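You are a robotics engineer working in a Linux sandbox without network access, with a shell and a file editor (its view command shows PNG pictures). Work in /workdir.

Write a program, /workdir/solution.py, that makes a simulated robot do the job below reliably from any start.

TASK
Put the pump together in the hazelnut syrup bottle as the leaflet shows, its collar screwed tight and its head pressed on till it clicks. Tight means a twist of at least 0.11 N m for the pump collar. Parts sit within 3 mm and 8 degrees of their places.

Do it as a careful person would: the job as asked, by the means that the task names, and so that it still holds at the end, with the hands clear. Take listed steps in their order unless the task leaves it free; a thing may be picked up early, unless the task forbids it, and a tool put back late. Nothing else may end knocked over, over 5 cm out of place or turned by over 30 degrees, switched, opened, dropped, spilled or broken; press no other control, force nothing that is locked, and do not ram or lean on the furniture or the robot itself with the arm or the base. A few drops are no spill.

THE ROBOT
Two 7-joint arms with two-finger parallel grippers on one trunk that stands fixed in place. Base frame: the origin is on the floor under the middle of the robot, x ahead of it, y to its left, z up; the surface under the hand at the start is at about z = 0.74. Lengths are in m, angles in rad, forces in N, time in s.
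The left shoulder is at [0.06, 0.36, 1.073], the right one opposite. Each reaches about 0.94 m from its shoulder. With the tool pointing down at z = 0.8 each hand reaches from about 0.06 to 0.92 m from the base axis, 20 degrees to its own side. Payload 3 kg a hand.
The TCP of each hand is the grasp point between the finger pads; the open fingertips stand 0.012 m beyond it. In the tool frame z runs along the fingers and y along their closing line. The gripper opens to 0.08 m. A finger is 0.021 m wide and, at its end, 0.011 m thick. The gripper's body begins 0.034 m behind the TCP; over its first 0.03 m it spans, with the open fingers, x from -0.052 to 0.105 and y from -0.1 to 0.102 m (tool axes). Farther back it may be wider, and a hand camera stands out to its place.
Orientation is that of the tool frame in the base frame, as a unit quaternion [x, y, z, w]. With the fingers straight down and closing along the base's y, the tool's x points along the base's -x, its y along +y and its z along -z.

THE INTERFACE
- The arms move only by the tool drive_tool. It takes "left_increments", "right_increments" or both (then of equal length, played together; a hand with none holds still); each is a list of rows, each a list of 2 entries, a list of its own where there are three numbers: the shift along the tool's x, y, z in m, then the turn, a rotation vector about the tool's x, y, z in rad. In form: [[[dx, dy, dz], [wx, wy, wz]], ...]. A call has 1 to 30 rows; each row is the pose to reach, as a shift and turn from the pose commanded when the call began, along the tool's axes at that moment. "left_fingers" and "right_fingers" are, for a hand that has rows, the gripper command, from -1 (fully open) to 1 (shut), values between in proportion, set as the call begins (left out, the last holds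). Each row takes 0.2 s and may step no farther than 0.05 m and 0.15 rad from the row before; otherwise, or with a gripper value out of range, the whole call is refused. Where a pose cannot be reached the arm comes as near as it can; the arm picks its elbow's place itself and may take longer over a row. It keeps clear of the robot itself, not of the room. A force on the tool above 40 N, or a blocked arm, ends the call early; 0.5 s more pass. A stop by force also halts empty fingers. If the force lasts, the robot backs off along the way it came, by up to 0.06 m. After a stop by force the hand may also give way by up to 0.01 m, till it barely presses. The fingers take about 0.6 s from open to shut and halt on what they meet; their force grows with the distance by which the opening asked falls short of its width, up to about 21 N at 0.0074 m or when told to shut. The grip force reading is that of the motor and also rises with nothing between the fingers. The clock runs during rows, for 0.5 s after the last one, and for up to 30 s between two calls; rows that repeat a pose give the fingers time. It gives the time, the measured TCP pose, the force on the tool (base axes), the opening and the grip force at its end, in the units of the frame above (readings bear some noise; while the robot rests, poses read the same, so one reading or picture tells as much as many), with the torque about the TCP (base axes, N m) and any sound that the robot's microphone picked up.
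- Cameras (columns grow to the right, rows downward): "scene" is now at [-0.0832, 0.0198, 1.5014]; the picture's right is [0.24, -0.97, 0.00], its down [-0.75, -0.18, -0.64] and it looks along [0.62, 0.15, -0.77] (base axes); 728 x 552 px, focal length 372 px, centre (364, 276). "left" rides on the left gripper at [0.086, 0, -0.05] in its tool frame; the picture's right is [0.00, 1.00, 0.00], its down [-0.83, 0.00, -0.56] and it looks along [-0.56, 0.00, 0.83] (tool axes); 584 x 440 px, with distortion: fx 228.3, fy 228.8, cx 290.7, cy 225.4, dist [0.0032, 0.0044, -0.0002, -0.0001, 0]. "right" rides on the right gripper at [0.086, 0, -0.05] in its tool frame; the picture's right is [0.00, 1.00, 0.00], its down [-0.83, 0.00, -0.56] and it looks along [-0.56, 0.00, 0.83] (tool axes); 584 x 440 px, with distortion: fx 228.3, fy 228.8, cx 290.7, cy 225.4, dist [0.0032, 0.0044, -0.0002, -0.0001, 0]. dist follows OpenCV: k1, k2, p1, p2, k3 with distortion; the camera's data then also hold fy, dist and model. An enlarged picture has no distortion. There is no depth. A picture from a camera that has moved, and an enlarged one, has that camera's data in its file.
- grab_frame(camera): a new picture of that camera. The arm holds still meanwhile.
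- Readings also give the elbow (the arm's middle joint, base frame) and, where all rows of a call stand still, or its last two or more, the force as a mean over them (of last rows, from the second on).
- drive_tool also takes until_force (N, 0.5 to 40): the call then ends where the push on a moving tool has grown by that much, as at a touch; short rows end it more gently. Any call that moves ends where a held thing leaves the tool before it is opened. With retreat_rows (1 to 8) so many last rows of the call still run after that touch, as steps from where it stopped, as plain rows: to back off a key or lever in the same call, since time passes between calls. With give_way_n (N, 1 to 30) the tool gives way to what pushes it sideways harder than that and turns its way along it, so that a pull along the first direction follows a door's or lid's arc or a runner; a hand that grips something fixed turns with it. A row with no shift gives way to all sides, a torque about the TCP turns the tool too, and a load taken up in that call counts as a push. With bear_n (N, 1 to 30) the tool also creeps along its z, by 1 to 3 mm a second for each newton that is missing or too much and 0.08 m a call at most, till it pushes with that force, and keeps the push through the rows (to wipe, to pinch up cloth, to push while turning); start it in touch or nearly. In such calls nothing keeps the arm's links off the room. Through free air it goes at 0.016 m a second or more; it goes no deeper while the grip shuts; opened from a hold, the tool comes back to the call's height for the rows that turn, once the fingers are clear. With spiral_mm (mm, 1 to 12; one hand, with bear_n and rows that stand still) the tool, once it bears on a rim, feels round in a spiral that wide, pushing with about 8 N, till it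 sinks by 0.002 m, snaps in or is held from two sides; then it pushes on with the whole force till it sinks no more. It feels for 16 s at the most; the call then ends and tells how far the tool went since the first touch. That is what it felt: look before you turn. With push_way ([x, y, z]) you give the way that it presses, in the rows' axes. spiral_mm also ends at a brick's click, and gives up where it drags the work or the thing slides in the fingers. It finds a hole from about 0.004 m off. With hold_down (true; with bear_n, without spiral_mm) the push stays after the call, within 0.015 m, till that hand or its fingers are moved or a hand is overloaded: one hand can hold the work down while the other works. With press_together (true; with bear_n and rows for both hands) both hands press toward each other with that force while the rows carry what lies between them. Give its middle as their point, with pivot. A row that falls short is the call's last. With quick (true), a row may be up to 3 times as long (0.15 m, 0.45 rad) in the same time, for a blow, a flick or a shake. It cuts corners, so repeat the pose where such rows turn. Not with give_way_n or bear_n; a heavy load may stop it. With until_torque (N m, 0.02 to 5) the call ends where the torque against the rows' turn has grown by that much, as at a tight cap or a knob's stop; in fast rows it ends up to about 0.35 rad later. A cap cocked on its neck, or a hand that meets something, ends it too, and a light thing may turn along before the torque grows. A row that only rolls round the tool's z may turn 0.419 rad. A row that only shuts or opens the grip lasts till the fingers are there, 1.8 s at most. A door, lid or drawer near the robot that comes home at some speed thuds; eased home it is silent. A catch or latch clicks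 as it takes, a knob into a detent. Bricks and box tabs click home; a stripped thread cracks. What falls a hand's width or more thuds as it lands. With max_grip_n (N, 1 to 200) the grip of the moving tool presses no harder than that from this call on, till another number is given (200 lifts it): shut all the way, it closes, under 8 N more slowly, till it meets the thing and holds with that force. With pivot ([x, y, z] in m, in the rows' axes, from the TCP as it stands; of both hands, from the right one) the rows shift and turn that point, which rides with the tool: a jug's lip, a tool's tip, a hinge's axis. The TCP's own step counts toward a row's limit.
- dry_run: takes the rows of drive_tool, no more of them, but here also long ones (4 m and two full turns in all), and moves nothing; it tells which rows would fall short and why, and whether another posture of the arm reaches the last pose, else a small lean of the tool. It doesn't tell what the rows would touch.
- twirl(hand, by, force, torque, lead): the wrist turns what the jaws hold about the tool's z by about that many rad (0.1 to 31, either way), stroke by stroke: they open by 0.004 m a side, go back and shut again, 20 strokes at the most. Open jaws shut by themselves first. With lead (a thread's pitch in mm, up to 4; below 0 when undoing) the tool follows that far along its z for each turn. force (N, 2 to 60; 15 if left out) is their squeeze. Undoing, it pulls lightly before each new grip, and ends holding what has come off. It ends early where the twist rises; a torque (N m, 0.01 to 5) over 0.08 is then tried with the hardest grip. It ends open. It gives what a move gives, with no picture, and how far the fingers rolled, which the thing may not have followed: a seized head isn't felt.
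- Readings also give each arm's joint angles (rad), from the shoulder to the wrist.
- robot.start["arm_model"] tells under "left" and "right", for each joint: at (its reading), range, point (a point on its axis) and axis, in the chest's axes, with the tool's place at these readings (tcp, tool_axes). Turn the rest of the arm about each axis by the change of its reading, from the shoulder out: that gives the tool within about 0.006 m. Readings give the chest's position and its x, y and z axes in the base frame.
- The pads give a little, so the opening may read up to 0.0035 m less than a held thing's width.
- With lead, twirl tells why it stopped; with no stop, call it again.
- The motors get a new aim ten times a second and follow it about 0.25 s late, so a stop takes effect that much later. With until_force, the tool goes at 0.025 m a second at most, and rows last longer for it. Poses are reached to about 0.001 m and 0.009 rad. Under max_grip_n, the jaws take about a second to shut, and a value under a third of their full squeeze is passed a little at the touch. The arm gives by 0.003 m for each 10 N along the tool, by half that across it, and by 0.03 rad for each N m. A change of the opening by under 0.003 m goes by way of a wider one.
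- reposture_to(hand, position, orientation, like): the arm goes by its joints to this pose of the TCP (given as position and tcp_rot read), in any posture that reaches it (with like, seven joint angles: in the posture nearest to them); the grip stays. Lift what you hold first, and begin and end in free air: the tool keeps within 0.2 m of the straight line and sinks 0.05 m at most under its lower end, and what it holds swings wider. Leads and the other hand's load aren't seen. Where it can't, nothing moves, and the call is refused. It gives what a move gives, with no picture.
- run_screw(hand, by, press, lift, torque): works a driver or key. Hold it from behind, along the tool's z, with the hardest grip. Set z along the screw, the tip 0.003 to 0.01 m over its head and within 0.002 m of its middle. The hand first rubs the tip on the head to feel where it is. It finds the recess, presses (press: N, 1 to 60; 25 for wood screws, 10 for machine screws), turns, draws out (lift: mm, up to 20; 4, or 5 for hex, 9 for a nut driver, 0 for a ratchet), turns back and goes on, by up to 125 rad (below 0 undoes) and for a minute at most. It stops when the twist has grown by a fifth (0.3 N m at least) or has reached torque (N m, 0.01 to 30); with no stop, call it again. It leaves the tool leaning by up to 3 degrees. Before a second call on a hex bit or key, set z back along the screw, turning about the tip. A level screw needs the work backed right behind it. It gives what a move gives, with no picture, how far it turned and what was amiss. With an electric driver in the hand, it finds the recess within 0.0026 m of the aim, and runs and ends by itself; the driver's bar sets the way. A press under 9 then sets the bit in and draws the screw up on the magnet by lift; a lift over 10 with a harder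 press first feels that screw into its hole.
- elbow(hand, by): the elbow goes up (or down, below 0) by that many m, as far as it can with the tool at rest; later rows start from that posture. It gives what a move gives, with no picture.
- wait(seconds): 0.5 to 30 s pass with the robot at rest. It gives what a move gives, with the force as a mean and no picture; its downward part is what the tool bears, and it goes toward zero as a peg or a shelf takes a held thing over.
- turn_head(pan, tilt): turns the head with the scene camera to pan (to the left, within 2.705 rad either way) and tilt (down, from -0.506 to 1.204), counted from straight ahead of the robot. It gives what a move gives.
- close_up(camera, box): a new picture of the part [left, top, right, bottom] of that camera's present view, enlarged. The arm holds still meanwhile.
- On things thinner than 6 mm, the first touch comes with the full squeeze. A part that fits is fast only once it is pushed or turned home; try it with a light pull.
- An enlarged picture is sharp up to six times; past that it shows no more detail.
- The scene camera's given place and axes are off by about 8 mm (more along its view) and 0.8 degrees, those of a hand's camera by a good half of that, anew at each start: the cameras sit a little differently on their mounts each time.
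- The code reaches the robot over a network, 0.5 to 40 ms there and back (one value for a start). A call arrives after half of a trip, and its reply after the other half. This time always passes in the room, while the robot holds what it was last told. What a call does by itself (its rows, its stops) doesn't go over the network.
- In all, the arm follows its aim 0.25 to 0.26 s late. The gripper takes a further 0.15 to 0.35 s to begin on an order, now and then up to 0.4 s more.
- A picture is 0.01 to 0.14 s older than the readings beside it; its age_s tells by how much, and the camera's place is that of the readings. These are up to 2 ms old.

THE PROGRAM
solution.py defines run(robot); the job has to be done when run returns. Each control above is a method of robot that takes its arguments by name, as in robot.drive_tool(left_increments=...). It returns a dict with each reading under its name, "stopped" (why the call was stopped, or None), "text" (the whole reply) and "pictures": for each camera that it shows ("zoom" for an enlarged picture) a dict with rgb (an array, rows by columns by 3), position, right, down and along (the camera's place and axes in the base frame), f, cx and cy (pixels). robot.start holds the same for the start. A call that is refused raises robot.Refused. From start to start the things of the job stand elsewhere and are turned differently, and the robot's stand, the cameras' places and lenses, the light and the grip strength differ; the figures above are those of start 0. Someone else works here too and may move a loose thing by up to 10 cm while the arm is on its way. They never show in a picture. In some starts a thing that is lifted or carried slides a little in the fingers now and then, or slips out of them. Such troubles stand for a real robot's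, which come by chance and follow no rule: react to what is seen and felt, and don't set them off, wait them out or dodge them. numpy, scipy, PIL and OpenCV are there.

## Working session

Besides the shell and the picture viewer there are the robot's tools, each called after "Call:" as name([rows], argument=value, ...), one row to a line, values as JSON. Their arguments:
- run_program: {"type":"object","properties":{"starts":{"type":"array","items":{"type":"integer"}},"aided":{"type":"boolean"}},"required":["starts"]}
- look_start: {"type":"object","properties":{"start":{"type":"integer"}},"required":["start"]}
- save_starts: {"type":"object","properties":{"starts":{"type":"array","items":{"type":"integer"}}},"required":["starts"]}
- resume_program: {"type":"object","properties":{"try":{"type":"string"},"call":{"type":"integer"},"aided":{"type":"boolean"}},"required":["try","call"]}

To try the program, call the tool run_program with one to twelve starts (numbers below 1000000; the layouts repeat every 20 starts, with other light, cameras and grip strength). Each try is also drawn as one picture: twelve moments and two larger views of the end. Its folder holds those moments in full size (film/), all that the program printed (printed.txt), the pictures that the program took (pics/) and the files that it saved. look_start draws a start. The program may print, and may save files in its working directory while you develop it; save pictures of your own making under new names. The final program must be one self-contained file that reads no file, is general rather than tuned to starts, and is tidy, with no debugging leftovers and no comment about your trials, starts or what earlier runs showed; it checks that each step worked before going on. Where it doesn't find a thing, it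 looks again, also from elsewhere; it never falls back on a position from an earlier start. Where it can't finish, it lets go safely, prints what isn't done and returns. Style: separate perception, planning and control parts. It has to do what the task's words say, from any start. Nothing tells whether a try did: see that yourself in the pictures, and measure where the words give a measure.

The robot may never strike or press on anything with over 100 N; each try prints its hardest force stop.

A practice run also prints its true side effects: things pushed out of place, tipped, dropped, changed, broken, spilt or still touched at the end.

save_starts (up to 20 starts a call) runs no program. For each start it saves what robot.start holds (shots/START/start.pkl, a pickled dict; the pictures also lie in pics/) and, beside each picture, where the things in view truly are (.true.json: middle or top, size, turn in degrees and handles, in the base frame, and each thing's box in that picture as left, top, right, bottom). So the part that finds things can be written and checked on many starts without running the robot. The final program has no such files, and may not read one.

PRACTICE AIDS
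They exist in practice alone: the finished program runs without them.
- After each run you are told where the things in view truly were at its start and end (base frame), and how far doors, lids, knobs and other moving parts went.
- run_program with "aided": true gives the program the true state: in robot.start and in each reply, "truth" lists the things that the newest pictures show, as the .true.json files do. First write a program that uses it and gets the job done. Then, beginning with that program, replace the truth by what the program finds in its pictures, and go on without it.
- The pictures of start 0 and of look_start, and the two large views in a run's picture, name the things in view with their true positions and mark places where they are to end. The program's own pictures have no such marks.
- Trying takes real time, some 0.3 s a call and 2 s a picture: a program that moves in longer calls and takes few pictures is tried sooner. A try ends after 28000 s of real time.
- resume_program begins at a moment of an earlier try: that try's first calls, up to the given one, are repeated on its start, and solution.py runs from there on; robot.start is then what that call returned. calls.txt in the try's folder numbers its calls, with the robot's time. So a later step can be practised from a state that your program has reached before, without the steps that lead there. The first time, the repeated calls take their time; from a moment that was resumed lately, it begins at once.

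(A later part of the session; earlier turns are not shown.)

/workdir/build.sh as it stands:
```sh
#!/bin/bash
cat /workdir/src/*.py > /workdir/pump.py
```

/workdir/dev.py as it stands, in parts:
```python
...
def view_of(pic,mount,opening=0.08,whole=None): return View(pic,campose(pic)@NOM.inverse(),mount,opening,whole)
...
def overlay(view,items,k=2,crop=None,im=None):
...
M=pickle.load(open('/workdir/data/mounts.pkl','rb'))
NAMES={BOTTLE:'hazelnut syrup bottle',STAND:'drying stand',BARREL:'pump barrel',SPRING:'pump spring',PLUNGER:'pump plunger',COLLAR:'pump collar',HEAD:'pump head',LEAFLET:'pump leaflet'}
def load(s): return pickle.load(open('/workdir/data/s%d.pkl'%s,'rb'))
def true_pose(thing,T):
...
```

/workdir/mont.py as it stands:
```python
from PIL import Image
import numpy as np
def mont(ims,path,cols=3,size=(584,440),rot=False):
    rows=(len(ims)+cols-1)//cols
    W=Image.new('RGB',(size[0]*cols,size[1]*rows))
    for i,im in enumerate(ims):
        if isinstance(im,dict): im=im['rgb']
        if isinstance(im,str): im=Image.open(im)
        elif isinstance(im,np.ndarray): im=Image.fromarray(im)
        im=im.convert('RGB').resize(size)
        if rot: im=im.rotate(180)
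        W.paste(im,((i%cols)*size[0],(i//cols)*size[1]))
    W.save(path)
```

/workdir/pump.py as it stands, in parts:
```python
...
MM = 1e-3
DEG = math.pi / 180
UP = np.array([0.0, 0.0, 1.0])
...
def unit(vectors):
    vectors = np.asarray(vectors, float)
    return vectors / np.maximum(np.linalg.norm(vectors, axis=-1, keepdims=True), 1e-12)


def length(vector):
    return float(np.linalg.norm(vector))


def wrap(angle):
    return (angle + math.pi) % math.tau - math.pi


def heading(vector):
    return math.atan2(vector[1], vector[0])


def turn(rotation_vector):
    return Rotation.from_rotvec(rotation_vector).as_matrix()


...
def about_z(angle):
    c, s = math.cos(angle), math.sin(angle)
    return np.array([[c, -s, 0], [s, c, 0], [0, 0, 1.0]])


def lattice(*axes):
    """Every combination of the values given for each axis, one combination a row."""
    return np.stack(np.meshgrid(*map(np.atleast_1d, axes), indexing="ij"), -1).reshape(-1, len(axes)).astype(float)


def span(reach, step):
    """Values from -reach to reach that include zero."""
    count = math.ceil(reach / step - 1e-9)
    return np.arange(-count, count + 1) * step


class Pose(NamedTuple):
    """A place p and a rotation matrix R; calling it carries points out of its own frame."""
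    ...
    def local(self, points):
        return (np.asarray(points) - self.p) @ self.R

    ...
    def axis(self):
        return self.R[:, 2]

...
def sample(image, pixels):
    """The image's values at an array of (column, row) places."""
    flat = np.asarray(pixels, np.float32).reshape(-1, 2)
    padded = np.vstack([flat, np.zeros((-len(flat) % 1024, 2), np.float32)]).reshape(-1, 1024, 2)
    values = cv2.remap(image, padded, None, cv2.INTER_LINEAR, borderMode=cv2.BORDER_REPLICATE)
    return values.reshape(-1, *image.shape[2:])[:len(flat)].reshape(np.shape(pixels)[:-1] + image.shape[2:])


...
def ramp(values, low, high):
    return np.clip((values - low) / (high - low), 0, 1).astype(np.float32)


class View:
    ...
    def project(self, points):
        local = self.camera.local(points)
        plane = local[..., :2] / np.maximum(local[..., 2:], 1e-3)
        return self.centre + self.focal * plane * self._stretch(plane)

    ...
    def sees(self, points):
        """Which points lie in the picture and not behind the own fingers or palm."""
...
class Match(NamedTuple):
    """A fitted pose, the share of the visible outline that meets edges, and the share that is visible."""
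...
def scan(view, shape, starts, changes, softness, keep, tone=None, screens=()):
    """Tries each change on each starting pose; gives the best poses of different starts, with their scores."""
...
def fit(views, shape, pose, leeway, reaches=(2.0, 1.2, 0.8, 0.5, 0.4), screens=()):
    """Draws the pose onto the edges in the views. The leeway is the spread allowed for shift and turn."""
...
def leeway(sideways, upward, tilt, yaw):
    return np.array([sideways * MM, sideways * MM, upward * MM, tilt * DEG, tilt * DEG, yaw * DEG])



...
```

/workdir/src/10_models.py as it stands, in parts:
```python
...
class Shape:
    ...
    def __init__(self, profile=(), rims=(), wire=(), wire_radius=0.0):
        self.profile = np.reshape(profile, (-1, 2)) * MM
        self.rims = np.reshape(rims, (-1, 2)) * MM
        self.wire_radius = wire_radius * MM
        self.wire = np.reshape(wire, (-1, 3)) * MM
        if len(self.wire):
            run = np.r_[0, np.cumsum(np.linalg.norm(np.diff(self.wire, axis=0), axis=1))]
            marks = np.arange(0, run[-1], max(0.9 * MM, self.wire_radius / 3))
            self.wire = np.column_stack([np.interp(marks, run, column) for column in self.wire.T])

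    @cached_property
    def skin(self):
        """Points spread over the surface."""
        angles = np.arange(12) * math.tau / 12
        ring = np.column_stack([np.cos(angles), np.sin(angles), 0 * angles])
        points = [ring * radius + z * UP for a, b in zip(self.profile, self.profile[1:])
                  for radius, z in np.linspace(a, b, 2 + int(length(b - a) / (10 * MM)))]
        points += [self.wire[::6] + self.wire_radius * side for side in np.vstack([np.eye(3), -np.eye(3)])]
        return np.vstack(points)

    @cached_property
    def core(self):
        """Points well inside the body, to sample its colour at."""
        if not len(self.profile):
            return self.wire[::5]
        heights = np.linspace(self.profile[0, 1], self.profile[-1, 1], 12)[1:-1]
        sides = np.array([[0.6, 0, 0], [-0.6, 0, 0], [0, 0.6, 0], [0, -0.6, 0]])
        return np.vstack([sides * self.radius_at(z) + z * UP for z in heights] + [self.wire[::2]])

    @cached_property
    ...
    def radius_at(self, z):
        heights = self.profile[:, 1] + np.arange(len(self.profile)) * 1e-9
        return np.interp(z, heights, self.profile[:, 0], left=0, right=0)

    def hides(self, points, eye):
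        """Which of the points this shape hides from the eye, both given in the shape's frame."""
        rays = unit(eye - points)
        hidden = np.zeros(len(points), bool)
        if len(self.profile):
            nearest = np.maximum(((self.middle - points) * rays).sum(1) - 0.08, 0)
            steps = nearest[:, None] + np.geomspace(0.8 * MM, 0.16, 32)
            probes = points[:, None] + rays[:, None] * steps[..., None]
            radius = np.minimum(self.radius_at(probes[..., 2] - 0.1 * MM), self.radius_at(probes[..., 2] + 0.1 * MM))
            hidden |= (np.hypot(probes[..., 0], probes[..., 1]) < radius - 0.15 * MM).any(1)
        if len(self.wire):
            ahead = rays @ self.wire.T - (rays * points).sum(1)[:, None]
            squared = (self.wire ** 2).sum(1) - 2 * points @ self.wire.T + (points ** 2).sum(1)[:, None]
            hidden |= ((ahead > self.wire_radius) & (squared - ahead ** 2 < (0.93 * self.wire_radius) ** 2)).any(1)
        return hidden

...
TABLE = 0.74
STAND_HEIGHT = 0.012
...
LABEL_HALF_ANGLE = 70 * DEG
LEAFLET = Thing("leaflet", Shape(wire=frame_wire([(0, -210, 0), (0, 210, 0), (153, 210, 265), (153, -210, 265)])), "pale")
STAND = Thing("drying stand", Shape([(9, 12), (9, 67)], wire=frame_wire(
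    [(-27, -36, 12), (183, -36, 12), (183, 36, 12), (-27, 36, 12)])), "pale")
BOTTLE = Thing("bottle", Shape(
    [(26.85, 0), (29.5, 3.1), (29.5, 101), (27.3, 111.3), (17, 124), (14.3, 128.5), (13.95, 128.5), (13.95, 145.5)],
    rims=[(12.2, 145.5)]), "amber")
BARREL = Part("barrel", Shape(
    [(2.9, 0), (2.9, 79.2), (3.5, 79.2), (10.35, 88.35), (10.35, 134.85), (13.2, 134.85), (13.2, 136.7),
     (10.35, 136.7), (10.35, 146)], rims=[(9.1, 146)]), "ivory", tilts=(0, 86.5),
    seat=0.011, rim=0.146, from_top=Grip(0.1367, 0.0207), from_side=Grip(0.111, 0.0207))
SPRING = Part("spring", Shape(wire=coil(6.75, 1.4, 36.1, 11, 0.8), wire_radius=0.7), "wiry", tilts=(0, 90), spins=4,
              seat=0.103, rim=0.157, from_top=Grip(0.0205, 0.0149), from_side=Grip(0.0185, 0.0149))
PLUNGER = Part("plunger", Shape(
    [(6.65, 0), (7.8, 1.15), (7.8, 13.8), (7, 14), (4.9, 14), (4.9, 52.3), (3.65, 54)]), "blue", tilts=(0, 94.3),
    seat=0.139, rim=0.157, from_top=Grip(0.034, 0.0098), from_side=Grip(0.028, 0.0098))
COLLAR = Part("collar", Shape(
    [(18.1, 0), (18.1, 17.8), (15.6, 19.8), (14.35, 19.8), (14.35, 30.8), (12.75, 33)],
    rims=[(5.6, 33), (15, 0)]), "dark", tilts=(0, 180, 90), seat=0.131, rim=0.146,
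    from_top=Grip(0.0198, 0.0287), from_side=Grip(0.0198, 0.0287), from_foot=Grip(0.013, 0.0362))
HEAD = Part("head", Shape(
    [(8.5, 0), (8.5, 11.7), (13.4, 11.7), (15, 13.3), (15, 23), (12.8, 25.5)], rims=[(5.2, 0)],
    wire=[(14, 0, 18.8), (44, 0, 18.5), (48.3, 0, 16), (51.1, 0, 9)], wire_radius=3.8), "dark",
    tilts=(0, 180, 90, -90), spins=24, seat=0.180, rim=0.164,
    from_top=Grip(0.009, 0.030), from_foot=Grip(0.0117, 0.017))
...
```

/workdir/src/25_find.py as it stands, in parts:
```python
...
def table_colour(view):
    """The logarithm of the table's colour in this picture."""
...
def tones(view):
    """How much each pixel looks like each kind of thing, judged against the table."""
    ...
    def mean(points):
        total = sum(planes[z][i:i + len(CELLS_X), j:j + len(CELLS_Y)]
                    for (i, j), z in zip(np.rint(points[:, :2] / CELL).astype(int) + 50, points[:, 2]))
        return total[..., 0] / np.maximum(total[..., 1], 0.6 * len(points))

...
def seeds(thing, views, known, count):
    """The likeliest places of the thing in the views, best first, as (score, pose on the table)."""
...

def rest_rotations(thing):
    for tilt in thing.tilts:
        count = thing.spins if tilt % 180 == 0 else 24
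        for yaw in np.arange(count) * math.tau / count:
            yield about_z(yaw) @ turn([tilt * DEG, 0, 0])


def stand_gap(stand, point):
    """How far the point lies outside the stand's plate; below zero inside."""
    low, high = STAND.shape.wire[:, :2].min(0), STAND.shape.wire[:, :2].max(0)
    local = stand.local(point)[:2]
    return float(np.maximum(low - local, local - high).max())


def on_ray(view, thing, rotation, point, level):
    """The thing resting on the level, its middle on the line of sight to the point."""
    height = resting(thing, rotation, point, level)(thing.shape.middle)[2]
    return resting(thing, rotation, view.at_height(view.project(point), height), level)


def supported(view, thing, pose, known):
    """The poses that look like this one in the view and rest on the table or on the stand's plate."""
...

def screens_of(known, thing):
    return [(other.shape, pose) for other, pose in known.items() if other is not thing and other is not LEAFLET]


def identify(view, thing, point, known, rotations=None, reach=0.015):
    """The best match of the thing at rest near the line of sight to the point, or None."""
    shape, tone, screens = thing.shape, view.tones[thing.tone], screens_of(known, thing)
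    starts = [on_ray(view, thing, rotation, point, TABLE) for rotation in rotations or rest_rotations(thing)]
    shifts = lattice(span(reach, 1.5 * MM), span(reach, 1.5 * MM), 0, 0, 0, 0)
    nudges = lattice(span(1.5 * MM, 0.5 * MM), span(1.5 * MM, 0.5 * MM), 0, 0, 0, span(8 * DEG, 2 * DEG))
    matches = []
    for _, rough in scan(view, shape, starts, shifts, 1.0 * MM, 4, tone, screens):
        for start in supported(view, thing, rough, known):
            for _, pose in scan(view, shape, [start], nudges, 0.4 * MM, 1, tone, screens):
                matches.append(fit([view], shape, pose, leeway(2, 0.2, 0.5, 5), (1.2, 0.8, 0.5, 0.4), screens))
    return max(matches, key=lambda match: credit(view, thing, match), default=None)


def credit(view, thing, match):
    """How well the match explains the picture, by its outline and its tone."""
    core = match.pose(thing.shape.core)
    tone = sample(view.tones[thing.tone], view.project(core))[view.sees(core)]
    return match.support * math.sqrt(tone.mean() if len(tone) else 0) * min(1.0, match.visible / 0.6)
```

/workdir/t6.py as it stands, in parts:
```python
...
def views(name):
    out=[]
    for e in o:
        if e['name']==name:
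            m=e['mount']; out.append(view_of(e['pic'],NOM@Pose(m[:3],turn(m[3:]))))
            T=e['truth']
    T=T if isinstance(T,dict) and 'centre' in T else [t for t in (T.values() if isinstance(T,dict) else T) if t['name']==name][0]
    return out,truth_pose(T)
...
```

View /workdir/pics/h.png

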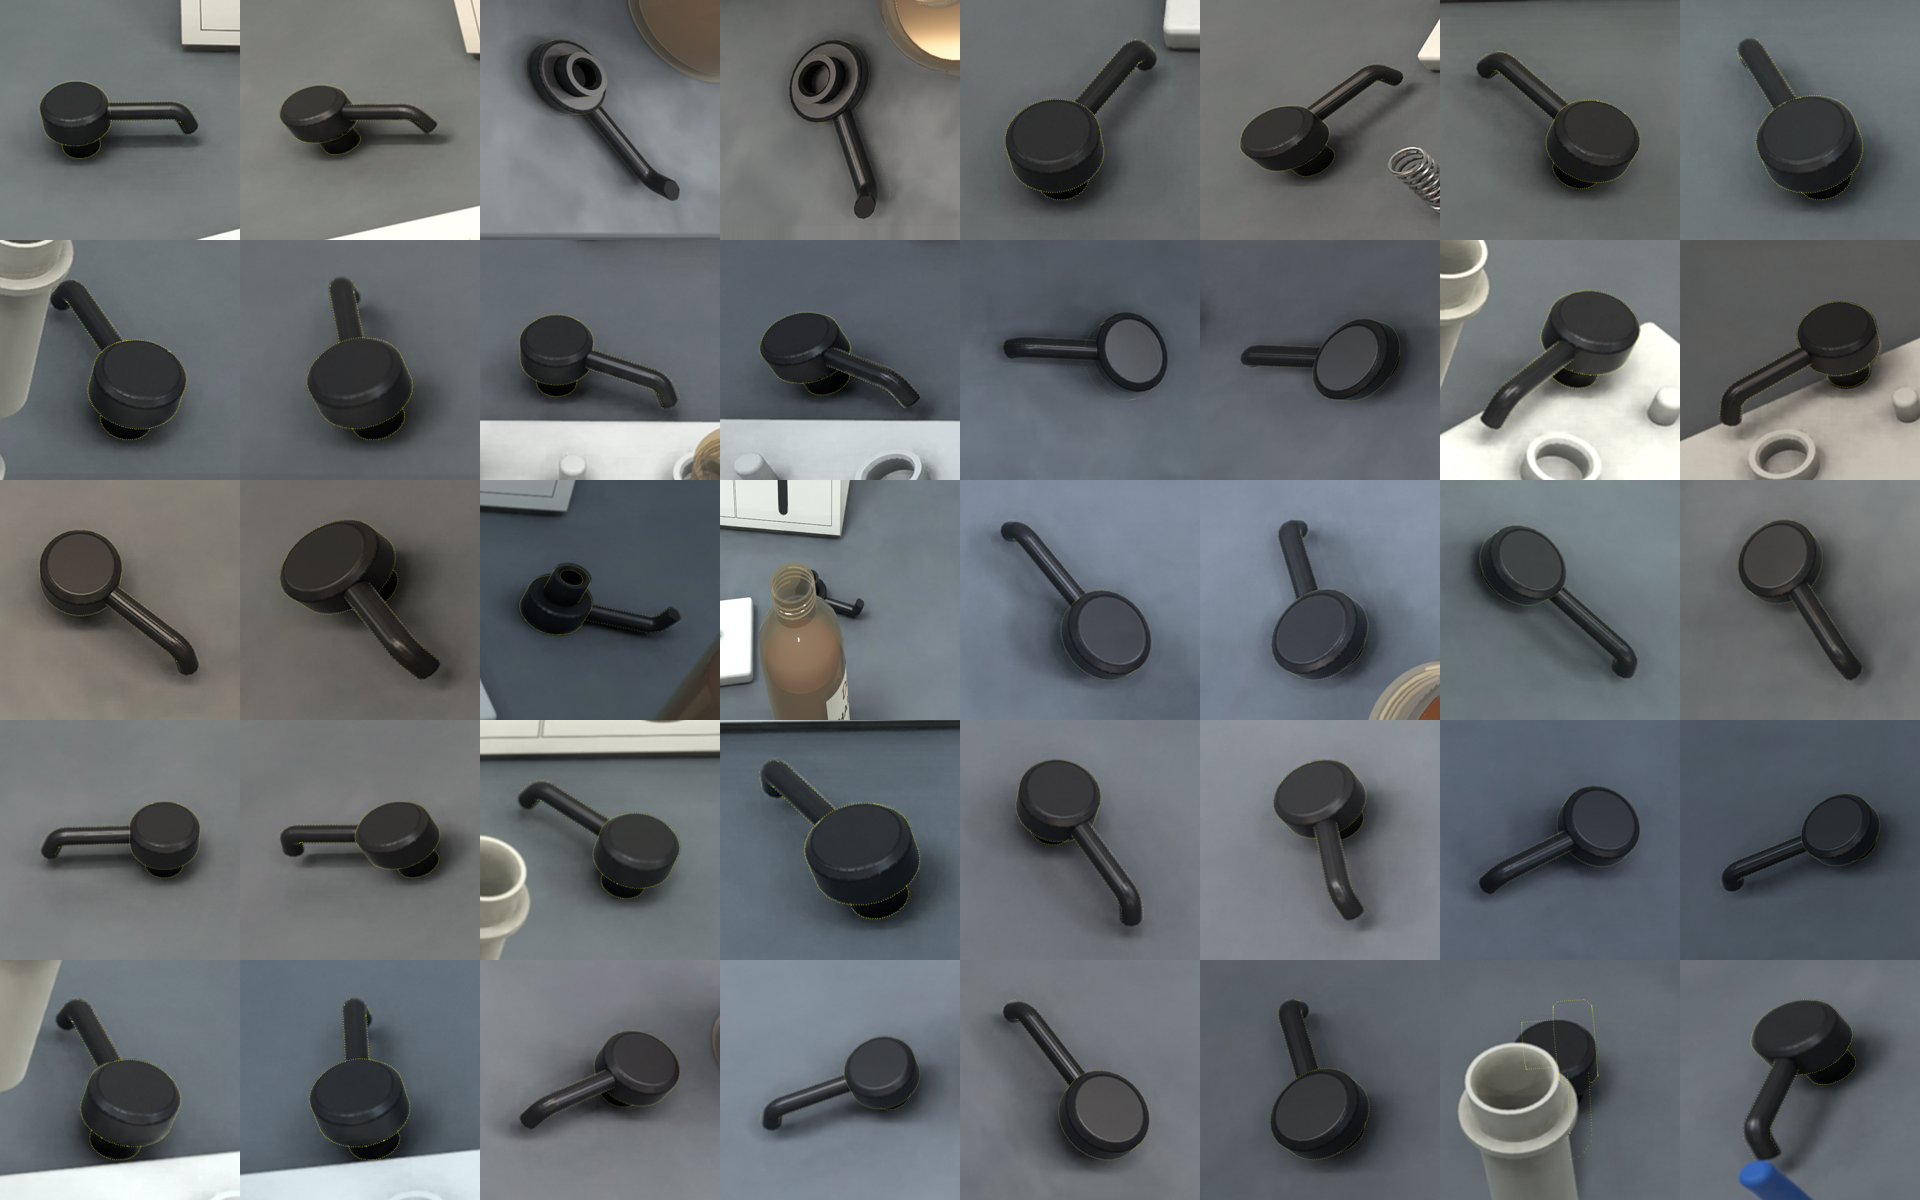

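```bash
cd /workdir; ls runs/012_start16 runs/013_start16; sed -n '108,140p' runs/012_start16/calls.txt | cut -c1-220; cut -c1-200 runs/012_start16/printed.txt | head -60; cut -c1-200 runs/013_start16/printed.txt | head -70
```

```text
runs/012_start16:
calls.txt
film
film.png
pics
printed.txt
solution.py

runs/013_start16:
calls.txt
film
film.png
pics
printed.txt
solution.py
108 120.5 s close_up
109 121.8 s drive_tool
110 123.2 s drive_tool
111 123.3 s grab_frame
112 124.7 s drive_tool
113 126.8 s drive_tool
114 129.8 s drive_tool
115 131.9 s drive_tool
116 133.3 s drive_tool
117 137.2 s drive_tool
118 137.2 s grab_frame
119 138.6 s drive_tool
120 140.3 s drive_tool
121 143.3 s drive_tool
122 145.4 s drive_tool
123 146.8 s drive_tool
124 150.7 s drive_tool
125 150.7 s grab_frame
126 152.1 s drive_tool
127 153.8 s drive_tool
128 156.8 s drive_tool
129 158.9 s drive_tool
130 160.3 s drive_tool
131 164.2 s drive_tool
132 164.2 s grab_frame
133 165.6 s drive_tool
134 167.1 s drive_tool
135 170.1 s drive_tool
136 172.2 s drive_tool
137 173.9 s drive_tool
138 176.2 s drive_tool
139 176.2 s grab_frame
140 177.6 s drive_tool
turn -68.7 123.2 p [0.4463, -0.1298, 0.9119] w 0.0274 g 42.3 F [0.8, 1.6, 7.3] Tq [-0.06, 0.08, -0.03] None []
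     hazelnut syrup bottle [0.446, -0.13, 0.813] 106.0 0 [0.74, 0.885]
     pump collar [0.446, -0.13, 0.896] -35.0 0 [0.879, 0.912]
ease 124.7 p [0.4458, -0.1301, 0.9121] w 0.0274 g 42.5 F [0.35, 0.72, 3.06] Tq [0.01, -0.04, 0.01] None []
open 126.8 p [0.4455, -0.1299, 0.9124] w 0.0403 g 0.0 F [0.15, 0.3, 0.23] Tq [-0.04, 0.04, -0.01] None []
back 129.8 p [0.4457, -0.13, 0.9116] w 0.0403 g 0.1 F [-0.2, 0.4, 0.4] Tq [0.0, 0.02, -0.02] None []
shut 131.9 p [0.4457, -0.13, 0.9116] w 0.0274 g 42.7 F [0.21, -0.3, 0.08] Tq [0.0, 0.03, -0.03] None []
turn -69.1 137.2 p [0.4467, -0.1306, 0.9091] w 0.0274 g 43.1 F [1.1, 0.1, 8.9] Tq [-0.07, 0.19, 0.03] None []
     hazelnut syrup bottle [0.446, -0.13, 0.812] 105.0 0 [0.74, 0.885]
     pump collar [0.446, -0.13, 0.894] 50.0 0 [0.877, 0.91]
ease 138.6 p [0.4455, -0.1306, 0.9093] w 0.0274 g 43.4 F [1.24, 0.19, 1.77] Tq [-0.05, -0.13, 0.01] None []
open 140.3 p [0.4459, -0.1306, 0.9083] w 0.0403 g 0.0 F [0.58, -0.03, 0.3] Tq [-0.01, 0.01, 0.0] None []
back 143.3 p [0.4451, -0.1306, 0.9089] w 0.0403 g 0.2 F [-0.2, 0.0, 0.3] Tq [0.0, 0.02, 0.0] None []
shut 145.4 p [0.4452, -0.1306, 0.9089] w 0.0274 g 43.3 F [0.06, 0.31, 0.18] Tq [0.01, -0.01, -0.03] None []
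turn -68.6 150.7 p [0.4464, -0.1304, 0.9067] w 0.0273 g 43.4 F [0.6, -2.7, 8.2] Tq [-0.08, 0.06, 0.0] None []
     hazelnut syrup bottle [0.446, -0.13, 0.813] 105.0 0 [0.74, 0.885]
     pump collar [0.446, -0.129, 0.891] 135.0 0 [0.875, 0.908]
ease 152.1 p [0.4454, -0.1304, 0.907] w 0.0273 g 43.5 F [1.07, -0.89, 2.08] Tq [-0.05, -0.1, 0.0] None []
open 153.8 p [0.4453, -0.1307, 0.9069] w 0.0395 g 0.0 F [0.32, -0.27, 0.02] Tq [0.01, 0.0, 0.0] None []
back 156.8 p [0.4462, -0.1302, 0.9063] w 0.0395 g 0.2 F [0.3, -0.6, -0.2] Tq [-0.01, 0.01, -0.02] None []
shut 158.9 p [0.445, -0.1298, 0.9061] w 0.0281 g 42.9 F [-0.04, 0.38, 0.04] Tq [-0.02, 0.04, 0.02] None []
turn -68.8 164.2 p [0.4468, -0.1303, 0.9039] w 0.0278 g 42.8 F [0.1, -1.5, 8.4] Tq [-0.09, 0.07, 0.0] None []
     hazelnut syrup bottle [0.447, -0.129, 0.812] 103.0 0 [0.74, 0.885]
     pump collar [0.447, -0.129, 0.889] -139.0 0 [0.873, 0.906]
turn 68.9 176.2 p [0.4471, -0.129, 0.9026] w 0.028 g 42.7 F [-1.8, -2.3, 18.5] Tq [-0.18, -0.02, -0.05] None []
     hazelnut syrup bottle [0.447, -0.13, 0.812] 103.0 0 [0.74, 0.885]
     pump collar [0.447, -0.13, 0.888] 84.0 0 [0.871, 0.904]
turn 60.3 177.6 p [0.4472, -0.1289, 0.9025] w 0.028 g 42.9 F [-1.73, -2.13, 19.86] Tq [-0.15, -0.02, 0.06] None []
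turn 52.0 178.9 p [0.4473, -0.129, 0.9024] w 0.028 g 43.3 F [-0.47, -2.19, 19.97] Tq [-0.13, 0.03, -0.04] None []
     hazelnut syrup bottle [0.447, -0.13, 0.812] 103.0 0 [0.74, 0.885]
     pump collar [0.447, -0.13, 0.888] 66.0 0 [0.871, 0.904]
turn 43.0 180.4 p [0.4475, -0.1291, 0.9023] w 0.028 g 43.0 F [-0.8, -1.92, 19.66] Tq [-0.15, -0.01, -0.01] None []
turn 34.6 181.7 p [0.4478, -0.1292, 0.9023] w 0.028 g 42.6 F [-0.63, -2.13, 19.61] Tq [-0.21, 0.0, 0.07] None []
     hazelnut syrup bottle [0.447, -0.13, 0.812] 103.0 0 [0.74, 0.885]
     pump collar [0.447, -0.13, 0.888] 49.0 0 [0.871, 0.904]
turn 26.1 183.1 p [0.4479, -0.1294, 0.9022] w 0.0282 g 43.3 F [-1.1, -1.74, 19.48] Tq [-0.14, -0.01, 0.13] None []
turn 17.2 184.5 p [0.4481, -0.1293, 0.9021] w 0.0282 g 42.7 F [-1.56, -1.59, 20.4] Tq [-0.14, 0.07, 0.15] None []
     hazelnut syrup bottle [0.447, -0.13, 0.812] 102.0 0 [0.74, 0.885]
     pump collar [0.447, -0.13, 0.887] 32.0 0 [0.871, 0.904]
turn 8.7 185.9 p [0.4482, -0.1294, 0.902] w 0.0281 g 43.1 F [-0.78, -0.94, 19.34] Tq [-0.12, -0.01, 0.13] None []
turn 0.3 187.2 p [0.448, -0.1291, 0.902] w 0.0281 g 42.9 F [-1.1, -1.38, 20.97] Tq [-0.17, 0.07, 0.18] None []
     hazelnut syrup bottle [0.447, -0.129, 0.812] 88.0 0 [0.74, 0.885]
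     pump collar [0.447, -0.129, 0.887] 15.0 0 [0.871, 0.904]
turn -8.3 188.6 p [0.4479, -0.1288, 0.902] w 0.0281 g 42.7 F [0.58, -1.33, 20.13] Tq [-0.19, -0.01, 0.1] None []
turn -16.8 190.0 p [0.4483, -0.1287, 0.902] w 0.0281 g 43.4 F [1.56, -1.4, 20.3] Tq [-0.23, -0.01, 0.09] None []
     hazelnut syrup bottle [0.447, -0.128, 0.812] 71.0 0 [0.74, 0.885]
     pump collar [0.447, -0.128, 0.887] -2.0 0 [0.871, 0.904]
turn -25.3 191.4 p [0.448, -0.1285, 0.902] w 0.0281 g 43.5 F [-0.61, -0.4, 20.32] Tq [-0.17, 0.03, 0.18] None []
turn -34.2 192.7 p [0.4472, -0.1286, 0.9022] w 0.0281 g 42.9 F [-0.91, -1.31, 20.17] Tq [-0.3, 0.06, 0.12] None []
     hazelnut syrup bottle [0.446, -0.128, 0.812] 54.0 0 [0.74, 0.885]
     pump collar [0.446, -0.128, 0.887] -19.0 0 [0.871, 0.904]
turn -42.5 194.2 p [0.4474, -0.1281, 0.9022] w 0.0281 g 43.2 F [-0.46, -0.19, 20.12] Tq [-0.15, 0.07, 0.11] None []
turn -51.2 195.5 p [0.4482, -0.1286, 0.9021] w 0.0281 g 42.9 F [-0.38, 0.16, 20.5] Tq [-0.12, 0.06, 0.17] None []
     hazelnut syrup bottle [0.447, -0.128, 0.812] 37.0 0 [0.74, 0.885]
     pump collar [0.447, -0.128, 0.887] -36.0 0 [0.871, 0.904]
turn -59.9 196.9 p [0.4482, -0.1287, 0.9021] w 0.0281 g 43.1 F [1.13, -2.16, 19.46] Tq [-0.08, -0.05, 0.13] None []
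turn -68.5 198.2 p [0.4485, -0.1282, 0.9022] w 0.0281 g 43.5 F [1.7, 0.71, 20.21] Tq [-0.13, 0.04, 0.17] None []
     hazelnut syrup bottle [0.448, -0.127, 0.812] 20.0 0 [0.74, 0.885]
     pump collar [0.448, -0.127, 0.887] -53.0 0 [0.871, 0.904]
bear 69.0 178.5 p [0.447, -0.1291, 0.9027] w 0.0279 g 42.7 F [-5.52, -3.06, 28.13] Tq [-0.04, 0.23, 0.01] None []
time_s: 178.5
left_position: [0.4245, 0.3, 0.9502]
left_tcp_rot: [0.658, 0.659, -0.258, 0.259]
left_ft_force: [0.0, -0.8, 0.2]
left_mean force: [0.14, 0.0, -0.23]
left_ft_torque: [-0.01, -0.01, 0.03]
left_width: 0.08
left_gripper_force: 0.1
left_joint angles: [0.981, -0.565, -1.15, 2.789, 0.363, 0.707, -1.941]
left_elbow: [0.0432, 0.5211, 1.3564]
right_position: [0.447, -0.1291, 0.9027]
right_tcp_rot: [-0.566, 0.824, 0.001, 0.003]
right_ft_force: [-5.7, -3.8, 27.9]
right_mean force: [-5.52, -3.06, 28.13]
right_ft_torque: [-0.04, 0.23, 0.01]
right_width: 0.0279
right_gripper_force: 42.7
right_joint angles: [0.342, 0.01, 0.194, 2.562, 0.002, 0.564, -0.67]
right_elbow: [0.1365, -0.3154, 1.3872]
right joints allow a turn about the tool's z of: [2.618, -2.967]
chest position: [-0.0007, -0.0001, 1.0731]
chest axes: [[1.0, 0.0, 0.0006], [0.0, 1.0, 0.0], [-0.0006, 0.0, 1.0]]
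head pan, tilt: [0.012, 0.873]
turn 16.0 181.7 p [0.4481, -0.1272, 0.9023] w 0.0279 g 42.7 F [-0.8, 1.2, 1.5] Tq [-0.02, -0.03, -0.01] stopped in row 10 (right hand): the torque grew by the amount asked; the commanded pose is now t
     hazelnut syrup bottle [0.448, -0.127, 0.812] 93.0 0 [0.74, 0.885]
     pump collar [0.449, -0.127, 0.888] 30.0 0 [0.871, 0.904]
[-0.01, -0.02, 0.01]
turn 10.4 186.2 p [0.4503, -0.1255, 0.9022] w 0.0279 g 43.2 F [-5.22, -0.77, 26.53] Tq [-0.06, 0.19, 0.05] None []
[0.05, 0.0, -0.04]
turn 4.7 190.7 p [0.4508, -0.1253, 0.9022] w 0.0279 g 42.7 F [-3.31, -0.26, 28.44] Tq [-0.18, 0.13, 0.14] None []
     hazelnut syrup bottle [0.451, -0.125, 0.812] 87.0 0 [0.74, 0.885]
     pump collar [0.451, -0.125, 0.887] 19.0 0 [0.871, 0.904]
[0.09, 0.08, 0.11]
turn -0.7 195.2 p [0.4512, -0.1251, 0.9022] w 0.0279 g 43.2 F [-3.79, -0.8, 29.19] Tq [-0.2, 0.08, 0.19] None []
[0.16, 0.12, 0.13]
turn -6.1 199.7 p [0.4519, -0.1249, 0.9021] w 0.0279 g 42.9 F [-0.71, -1.06, 28.78] Tq [-0.21, 0.12, 0.23] None []
     hazelnut syrup bottle [0.452, -0.125, 0.812] 80.0 0 [0.74, 0.885]
     pump collar [0.452, -0.125, 0.887] 7.0 0 [0.871, 0.904]
[0.17, 0.24, 0.2]
turn -11.9 204.2 p [0.4523, -0.1252, 0.9021] w 0.0279 g 42.5 F [-1.07, -1.49, 28.87] Tq [-0.21, 0.08, 0.24] None []
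[0.04, 0.02, -0.04]
turn -18.0 208.6 p [0.4527, -0.1255, 0.902] w 0.028 g 43.0 F [1.97, -2.32, 28.8] Tq [-0.48, 0.16, 0.2] None []
     hazelnut syrup bottle [0.452, -0.125, 0.812] 69.0 0 [0.74, 0.885]
     pump collar [0.452, -0.125, 0.887] -4.0 0 [0.871, 0.904]
open 211.8 p [0.4485, -0.1271, 0.9012] w 0.0401 g 0.0 F [0.31, -0.08, 0.88] Tq [0.01, 0.02, -0.03] None []
     hazelnut syrup bottle [0.449, -0.127, 0.812] 69.0 0 [0.74, 0.885]
     pump collar [0.449, -0.127, 0.887] -4.0 0 [0.871, 0.904]
     pump head [0.658, -0.003, 0.753] 102.0 0 [0.74, 0.766]
     pump plunger [0.45, -0.127, 0.906] -170.0 0 [0.879, 0.933]
dict_keys(['hazelnut syrup bottle', 'pump barrel', 'pump plunger', 'pump collar', 'pump head', 'worn burr', 'drying stand', 'scrap tray', 'bean funnel'])
grip 225.0 p [0.6391, -0.0073, 0.7614] w 0.0285 g 43.5 F [-0.08, -0.11, -0.07] Tq [-0.03, 0.01, 0.03] None []
     pump head [0.468, -0.12, 0.953] 111.0 1 [0.939, 0.966]
     pump plunger [0.45, -0.127, 0.906] -170.0 0 [0.879, 0.933]
STOP stopped in row 5 (right hand): the force on the tool changed by as much as was asked; the commanded pose now lies on the row's line, as far along as the tool got
touch 233.6 p [0.4493, -0.1265, 0.9518] w 0.0284 g 42.5 F [0.1, 0.9, -0.2] Tq [0.05, -0.04, -0.01] stopped in row 5 (right hand): the force on the tool changed by as much as was asked; the commanded p
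     pump head [0.468, -0.119, 0.943] 111.0 1 [0.929, 0.956]
     pump plunger [0.45, -0.127, 0.907] -170.0 0 [0.88, 0.934]
press 234.8 p [0.4486, -0.1263, 0.9504] w 0.0284 g 43.3 F [0.57, 0.23, 1.7] Tq [0.0, -0.02, -0.03] None []
     hazelnut syrup bottle [0.449, -0.127, 0.812] 69.0 0 [0.74, 0.885]
     pump collar [0.449, -0.127, 0.887] -4.0 0 [0.871, 0.904]
     pump head [0.467, -0.119, 0.942] 111.0 1 [0.928, 0.955]
     pump plunger [0.449, -0.126, 0.906] -170.0 0 [0.879, 0.933]
press 236.1 p [0.4485, -0.1261, 0.9487] w 0.0284 g 43.2 F [-0.05, 0.11, 2.9] Tq [-0.03, 0.0, 0.01] None []
press 237.2 p [0.4491, -0.1258, 0.9476] w 0.0284 g 43.4 F [-0.07, 0.04, 5.16] Tq [-0.02, 0.01, 0.0] None []
press 238.4 p [0.4492, -0.1261, 0.9469] w 0.0284 g 43.2 F [-0.31, -0.23, 6.89] Tq [0.0, -0.01, 0.0] None []
     hazelnut syrup bottle [0.449, -0.127, 0.812] 69.0 0 [0.74, 0.885]
     pump collar [0.449, -0.127, 0.887] -4.0 0 [0.871, 0.904]
     pump head [0.468, -0.119, 0.938] 111.0 1 [0.925, 0.951]
     pump plunger [0.449, -0.126, 0.906] -170.0 1 [0.879, 0.933]
```

```bash
cd /workdir; python - <<'E'
s=open('src/10_models.py').read()
s=s.replace('''    @cached_property
    def middle(self):
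        return UP * (self.skin[:, 2].min() + self.skin[:, 2].max()) / 2
''','''    @cached_property
    def middle(self):
        """The middle of the bulk."""
        if not len(self.profile) or not self.wire_radius and len(self.wire):
            return (self.wire.min(0) + self.wire.max(0)) / 2
        heights = np.linspace(self.profile[0, 1], self.profile[-1, 1], 100)
        return UP * np.average(heights, weights=self.radius_at(heights) ** 2)

    @cached_property
    def height(self):
        return float(self.skin[:, 2].max())
''')
s=s.replace('''            nearest = np.maximum(((self.middle - points) * rays).sum(1) - 0.08, 0)
            steps = nearest[:, None] + np.geomspace(0.8 * MM, 0.16, 32)
''','''            size = 0.7 * self.height + self.profile[:, 0].max()
            nearest = np.maximum(((self.height / 2 * UP - points) * rays).sum(1) - size, 0)
            steps = nearest[:, None] + np.r_[np.geomspace(0.8 * MM, 8 * MM, 7), np.linspace(10 * MM, 2 * size, 30)]
''')
s=s.replace("        if len(self.wire):\n            ahead =","        if self.wire_radius:\n            ahead =")
open('src/10_models.py','w').write(s)
s=open('src/25_find.py').read()
a=s.index('def rest_rotations'); b=s.index('def stand_gap')
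s=s[:a]+s[b:]
a=s.index('def screens_of')
s=s[:a]+'''def screens_of(known, thing):
    return [(other.shape, pose) for other, pose in known.items() if other is not thing and other is not LEAFLET]


def is_lying(pose):
    return abs(pose.axis[2]) < 0.7


def spun(thing, pose):
    """The pose, and for the spring also its other turns about its own axis, which are hard to tell apart."""
    return [pose @ Pose(np.zeros(3), about_z(k * math.tau / 6)) for k in range(6 if thing is SPRING else 1)]


def track(view, thing, pose, screens, reach, slack=leeway(2, 0.2, 0.5, 5)):
    """Fits the thing to the view, within the reach of where it is expected to rest."""
    step = max(0.4 * MM, reach / 8)
    yaws = span(9 * DEG, 3 * DEG) if thing is HEAD or is_lying(pose) else span(4 * DEG, DEG) if thing is STAND else 0
    changes = lattice(span(reach, step), span(reach, step), 0, 0, 0, yaws)
    starts = scan(view, thing.shape, spun(thing, pose), changes, 0.8 * step, 2, screens=screens)
    reaches = (max(1.2, 1.5 * step / MM), 0.8, 0.5, 0.4)
    return max((fit([view], thing.shape, start, slack, reaches, screens) for _, start in starts),
               key=lambda match: match.support, default=Match(pose, 0.0, 0.0))


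def credit(view, thing, match):
    """How well the match explains the picture, by its outline and its tone."""
    core = match.pose(thing.shape.core)
    tone = sample(view.tones[thing.tone], view.project(core))[view.sees(core)]
    return match.support * math.sqrt(tone.mean() if len(tone) else 0)


def identify(views, thing, point, known):
    """The best pose of the thing at rest near the point as the first view sees it, and its credit in all views."""
    view, screens, verdicts = views[0], screens_of(known, thing), [(0.0, None)]
    shifts = lattice(span(0.02, 2 * MM), span(0.02, 2 * MM), 0, 0, 0, 0)
    for tilt in thing.tilts:
        count = 24 if thing is HEAD or tilt % 180 else 1
        rotations = [about_z(k * math.tau / count) @ turn([tilt * DEG, 0, 0]) for k in range(count)]
        starts = [on_ray(view, thing, rotation, point, TABLE) for rotation in rotations]
        for _, rough in scan(view, thing.shape, starts, shifts, 1.3 * MM, 2, view.tones[thing.tone], screens):
            for start in supported(view, thing, rough, known):
                first = track(view, thing, start, screens, 3 * MM)
                if credit(view, thing, first) < 0.5 * max(verdict[0] for verdict in verdicts):
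                    continue
                matches = [first] + [track(other, thing, first.pose, screens, 4 * MM) for other in views[1:]]
                shown = np.array([match.visible for match in matches]) ** 2
                credits = [credit(each, thing, match) for each, match in zip(views, matches)]
                best = matches[np.argmax(credits * shown)]
                verdicts.append((float(shown @ credits / max(shown.sum(), 0.5)), best.pose))
    return max(verdicts, key=lambda verdict: verdict[0])


def find_hold(view, part, hold):
    """Fits the part in the fingers, near the hold that is expected; the view's frame must be the tool's."""
    changes = lattice(span(4 * MM, MM), 0, span(12 * MM, MM), 0, span(15 * DEG, 3 * DEG), 0)
    if abs(hold.axis[0]) > 0.7:
        changes = changes[:, [2, 1, 0, 3, 4, 5]]
    spins = span(20 * DEG, 5 * DEG) if part is HEAD else [0]
    starts = [start @ Pose(np.zeros(3), about_z(spin)) for start in spun(part, hold) for spin in spins]
    slack = np.array([1.5 * MM, 0.5 * MM, 1.5 * MM, 0.7 * DEG, 3 * DEG, 0.7 * DEG])
    slack[3:] += 8 * DEG * np.abs(hold.axis) * [1, 0, 1]
    starts = [hold] + [start for _, start in scan(view, part.shape, starts, changes, 0.7 * MM, 2)]
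    matches = [fit([view], part.shape, start, slack, (1.2, 0.8, 0.5, 0.4)) for start in starts]
    return max(matches, key=lambda match: match.support - 10 * length(match.pose.p - hold.p))


def label_evidence(view, bottle):
    """Round the bottle, degree by degree: how far the view speaks for the pale label (+) or bare glass (-)."""
    angles = np.arange(360) * DEG
    outward = np.column_stack([np.cos(angles), np.sin(angles), 0 * angles])
    points = bottle.p + 0.0295 * outward[:, None] + np.arange(0.026, 0.078, 0.002)[:, None] * UP
    colour = np.log(sample(view.smooth, view.project(points)) + 4)
    redness = np.percentile(colour[..., 0] - colour[..., 2], 30, axis=1)
    facing = (unit((view.camera.p - points[:, 0]) * [1, 1, 0]) * outward).sum(1)
    table = table_colour(view)
    return np.clip((0.33 - redness + table[0] - table[2]) / 0.1, -1, 1) * ramp(facing, 0.3, 0.6) * view.sees(points).all(1)


def label_heading(evidence):
    """The heading of the label's middle, and how much better it explains the evidence than 10 degrees aside."""
    label = np.where(np.abs(wrap(np.arange(360) * DEG)) < LABEL_HALF_ANGLE, 1.0, -1.0)
    scores = np.array([evidence @ np.roll(label, shift) for shift in range(360)])
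    best = int(scores.argmax())
    return wrap(best * DEG), float(scores[best] - np.roll(scores, -best)[10:-9].max())

'''
open('src/25_find.py','w').write(s)
E
./build.sh; cat > t15.py <<'E'
from dev import *
ims=[]
for s in range(20+int(sys.argv[1]),40,2):
    d=load(s); T=d['truth']; t0=time.time()
    V={side:view_of(d['wide'][side]['pictures'][side],M[s][side]) for side in('left','right')}
    known={LEAFLET:seeds(LEAFLET,list(V.values()),{},1)[0][1]}
    Z={side:{n:view_of(z,M[s][side],whole=v) for n,z in d['zoom'][side].items()} for side,v in V.items()}
    out=[]
    st=seeds(STAND,list(V.values()),known,1)[0][1]
    ms=[track(v,STAND,st,[],8*MM) for v in [Z[sd]['pump barrel'] for sd in V]]; m=max(ms,key=lambda m:m.support*m.visible); known[STAND]=m.pose
    tp=true_pose(STAND,T); out.append('stand %.2f %.2f (%.1f %.1f %.1f)'%(m.support,m.visible,*tp.local(m.pose.p)[:2]*1000,wrap(heading(m.pose.R[:,0])-heading(tp.R[:,0]))/DEG))
    for th in (BOTTLE,BARREL,HEAD,COLLAR,PLUNGER,SPRING):
        tp=true_pose(th,T); c=np.array(T[NAMES[th]]['centre']) if np.isnan(tp.R).any() else tp(th.shape.middle)
        zs=[Z[sd][NAMES[th]] for sd in V]
        if th is BOTTLE: pt=seeds(th,list(V.values()),known,1)[0][1](th.shape.middle)
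        elif th is BARREL: pt=known[STAND].p+STAND_HEIGHT*UP+th.shape.middle
        else:
            sd=[(sc,k,p.p+0.014*UP) for k,z in enumerate(zs) for sc,p in seeds(th,[z],known,3) if length((p.p-c)[:2])<0.035]
            sc,k,pt=max(sd,key=lambda x:x[0]); zs=[zs[k],zs[1-k]]
        cr,p=identify(zs,th,pt,known)
        if p is None: out.append(th.name+' none'); continue
        known[th]=p
        out.append('%s %.2f (%s) t%.0f'%(th.name[:4],cr,' '.join('%.0f'%x for x in (p(th.shape.middle)-c)*1000),p.tilt/DEG))
    print(s,' | '.join(out),'%.0fs'%(time.time()-t0),flush=True)
    if s<26:
        v=view_of(d['tiles']['left'][1]['pictures']['zoom'],M[s]['left']); ims.append(overlay(v,[(t.shape,p,screens_of(known,t)) for t,p in known.items()],1))
mont(ims,'pics/m%s.png'%sys.argv[1],cols=3,rot=True)
E
python t15.py 0 > o_s.txt & python t15.py 1 > o_h.txt; wait; cat o_s.txt o_h.txt
```

```text
20 stand 0.93 0.73 (-0.1 -1.3 -0.5) | bott 0.74 (-1 -1 -0) t0 | barr 0.51 (-1 0 0) t0 | head 0.77 (-1 1 -0) t0 | coll 0.71 (-2 -0 0) t1 | plun 0.90 (-0 0 0) t0 | spri 0.50 (-1 1 -0) t0 18s
22 stand 0.94 0.74 (-0.1 -1.4 -0.1) | bott 0.69 (-0 -0 -0) t0 | barr 0.63 (-3 -3 0) t0 | head 0.84 (-0 -1 -0) t0 | coll 0.84 (-0 -1 0) t0 | plun 0.95 (-0 1 0) t0 | spri 0.50 (-1 -0 -0) t0 23s
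24 stand 0.91 0.82 (0.4 -0.9 -0.0) | bott 0.64 (-1 -1 -0) t0 | barr 0.51 (-0 -0 0) t0 | head 0.74 (1 -0 -0) t0 | coll 0.53 (0 -2 0) t1 | plun 0.97 (0 -1 0) t0 | spri 0.51 (1 -1 -0) t0 24s
26 stand 0.93 0.81 (0.5 -0.1 -0.2) | bott 0.76 (-0 0 -0) t0 | barr 0.62 (0 -1 0) t0 | head 0.48 (-1 0 -0) t0 | coll 0.71 (-1 -1 0) t0 | plun 0.94 (0 -0 0) t0 | spri 0.41 (-0 1 -0) t0 23s
28 stand 0.94 0.76 (-0.0 -2.0 0.3) | bott 0.78 (-1 1 0) t1 | barr 0.54 (-2 -0 0) t0 | head 0.71 (-0 0 -0) t0 | coll 0.61 (-1 1 0) t1 | plun 0.98 (-0 1 0) t0 | spri 0.50 (1 2 -0) t0 24s
30 stand 0.93 0.84 (-1.3 -1.9 -0.4) | bott 0.75 (-1 -0 -0) t0 | barr 0.57 (-1 -2 0) t0 | head 0.76 (-1 -0 -0) t1 | coll 0.71 (-1 -1 0) t1 | plun 0.92 (-0 1 0) t0 | spri 0.57 (-0 0 0) t1 23s
32 stand 0.94 0.93 (-2.1 -2.2 -0.3) | bott 0.64 (-2 -0 -0) t1 | barr 0.26 (-2 -2 0) t0 | head 0.80 (-1 -1 -0) t1 | coll 0.59 (-1 1 0) t1 | plun 0.92 (-1 1 0) t0 | spri 0.46 (-1 1 0) t0 23s
34 stand 0.91 0.89 (-0.8 -2.4 0.6) | bott 0.67 (-2 -1 -0) t1 | barr 0.57 (-1 -1 0) t1 | head 0.74 (-1 1 -0) t0 | coll 0.88 (-0 -1 0) t0 | plun 0.87 (-0 -0 0) t0 | spri 0.50 (1 -0 -0) t0 21s
36 stand 0.93 0.82 (-1.0 -1.4 -0.1) | bott 0.73 (-1 -0 -0) t0 | barr 0.66 (-1 1 0) t0 | head 0.70 (1 1 -0) t1 | coll 0.70 (0 -0 0) t0 | plun 0.90 (-0 0 0) t0 | spri 0.47 (1 1 -0) t0 18s
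38 stand 0.87 1.00 (-0.5 -0.2 -0.2) | bott 0.62 (-3 1 -0) t1 | barr 0.45 (-1 -0 0) t1 | head 0.69 (-1 0 -0) t0 | coll 0.60 (-0 -2 0) t1 | plun 0.95 (-1 0 0) t0 | spri 0.49 (1 -1 -0) t0 18s
21 stand 0.86 0.99 (0.2 -1.1 -0.2) | bott 0.75 (-1 -0 -0) t0 | barr 0.61 (-1 1 0) t1 | head 0.47 (-1 1 1) t179 | coll 0.74 (-1 1 0) t0 | plun 0.95 (4 2 0) t94 | spri 0.47 (-1 -0 -0) t0 22s
23 stand 0.95 0.78 (2.0 -2.8 0.4) | bott 0.70 (-2 -1 -0) t1 | barr 0.65 (-1 -1 0) t1 | head 0.67 (-1 -1 -0) t0 | coll 0.86 (-2 -2 0) t0 | plun 0.93 (-1 -2 0) t0 | spri 0.49 (-1 -1 0) t0 22s
25 stand 0.78 0.74 (-1.0 -2.7 0.3) | bott 0.77 (-0 -0 -0) t0 | barr 0.60 (-2 -2 0) t0 | head 0.79 (-0 -0 -0) t0 | coll 0.71 (-1 1 0) t1 | plun 0.93 (0 -0 0) t0 | spri 0.53 (1 1 -0) t0 21s
27 stand 0.83 1.00 (-0.6 -1.4 0.2) | bott 0.72 (-2 0 -0) t1 | barr 0.51 (-1 -1 0) t0 | head 0.67 (-0 -0 -0) t0 | coll 0.77 (-0 -0 0) t1 | plun 0.97 (-1 1 0) t0 | spri 0.52 (-1 0 0) t1 24s
29 stand 0.93 0.82 (-1.4 -2.6 -0.4) | bott 0.60 (-3 2 0) t1 | barr 0.61 (-1 -1 0) t0 | head 0.54 (-4 2 0) t180 | coll 0.76 (-0 1 0) t0 | plun 0.81 (-2 1 0) t1 | spri 0.41 (2 0 0) t90 24s
31 stand 0.91 0.95 (-0.6 -0.6 0.1) | bott 0.69 (-1 0 -0) t0 | barr 0.55 (0 -0 0) t2 | head 0.74 (0 -1 -0) t0 | coll 0.73 (-0 0 0) t0 | plun 0.90 (0 0 0) t0 | spri 0.47 (-0 1 -0) t0 22s
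33 stand 0.94 0.80 (-0.5 -0.3 -0.2) | bott 0.73 (1 0 -0) t0 | barr 0.58 (1 -1 0) t1 | head 0.72 (1 0 -0) t1 | coll 0.68 (0 1 0) t0 | plun 0.93 (0 0 0) t0 | spri 0.43 (1 -0 0) t0 24s
35 stand 0.90 0.87 (-1.5 -4.3 0.7) | bott 0.61 (-2 -1 -0) t1 | barr 0.67 (-3 -0 0) t0 | head 0.67 (-1 -1 -0) t0 | coll 0.88 (-1 -1 0) t0 | plun 0.84 (-2 0 -0) t0 | spri 0.50 (-2 -1 0) t0 21s
37 stand 0.92 0.81 (-0.3 -3.5 0.2) | bott 0.73 (-2 0 0) t1 | barr 0.53 (-3 -1 0) t0 | head 0.74 (-1 -0 -0) t0 | coll 0.81 (-1 -0 0) t0 | plun 0.76 (-1 -0 0) t0 | spri 0.35 (-13 -9 12) t0 21s
39 stand 0.90 0.76 (0.8 -1.9 0.1) | bott 0.77 (-1 -1 -0) t0 | barr 0.53 (0 -0 0) t1 | head 0.23 (-1 -3 -1) t90 | coll 0.84 (-0 -2 0) t0 | plun 0.77 (-0 -0 -0) t0 | spri 0.47 (1 -0 0) t0 20s
```

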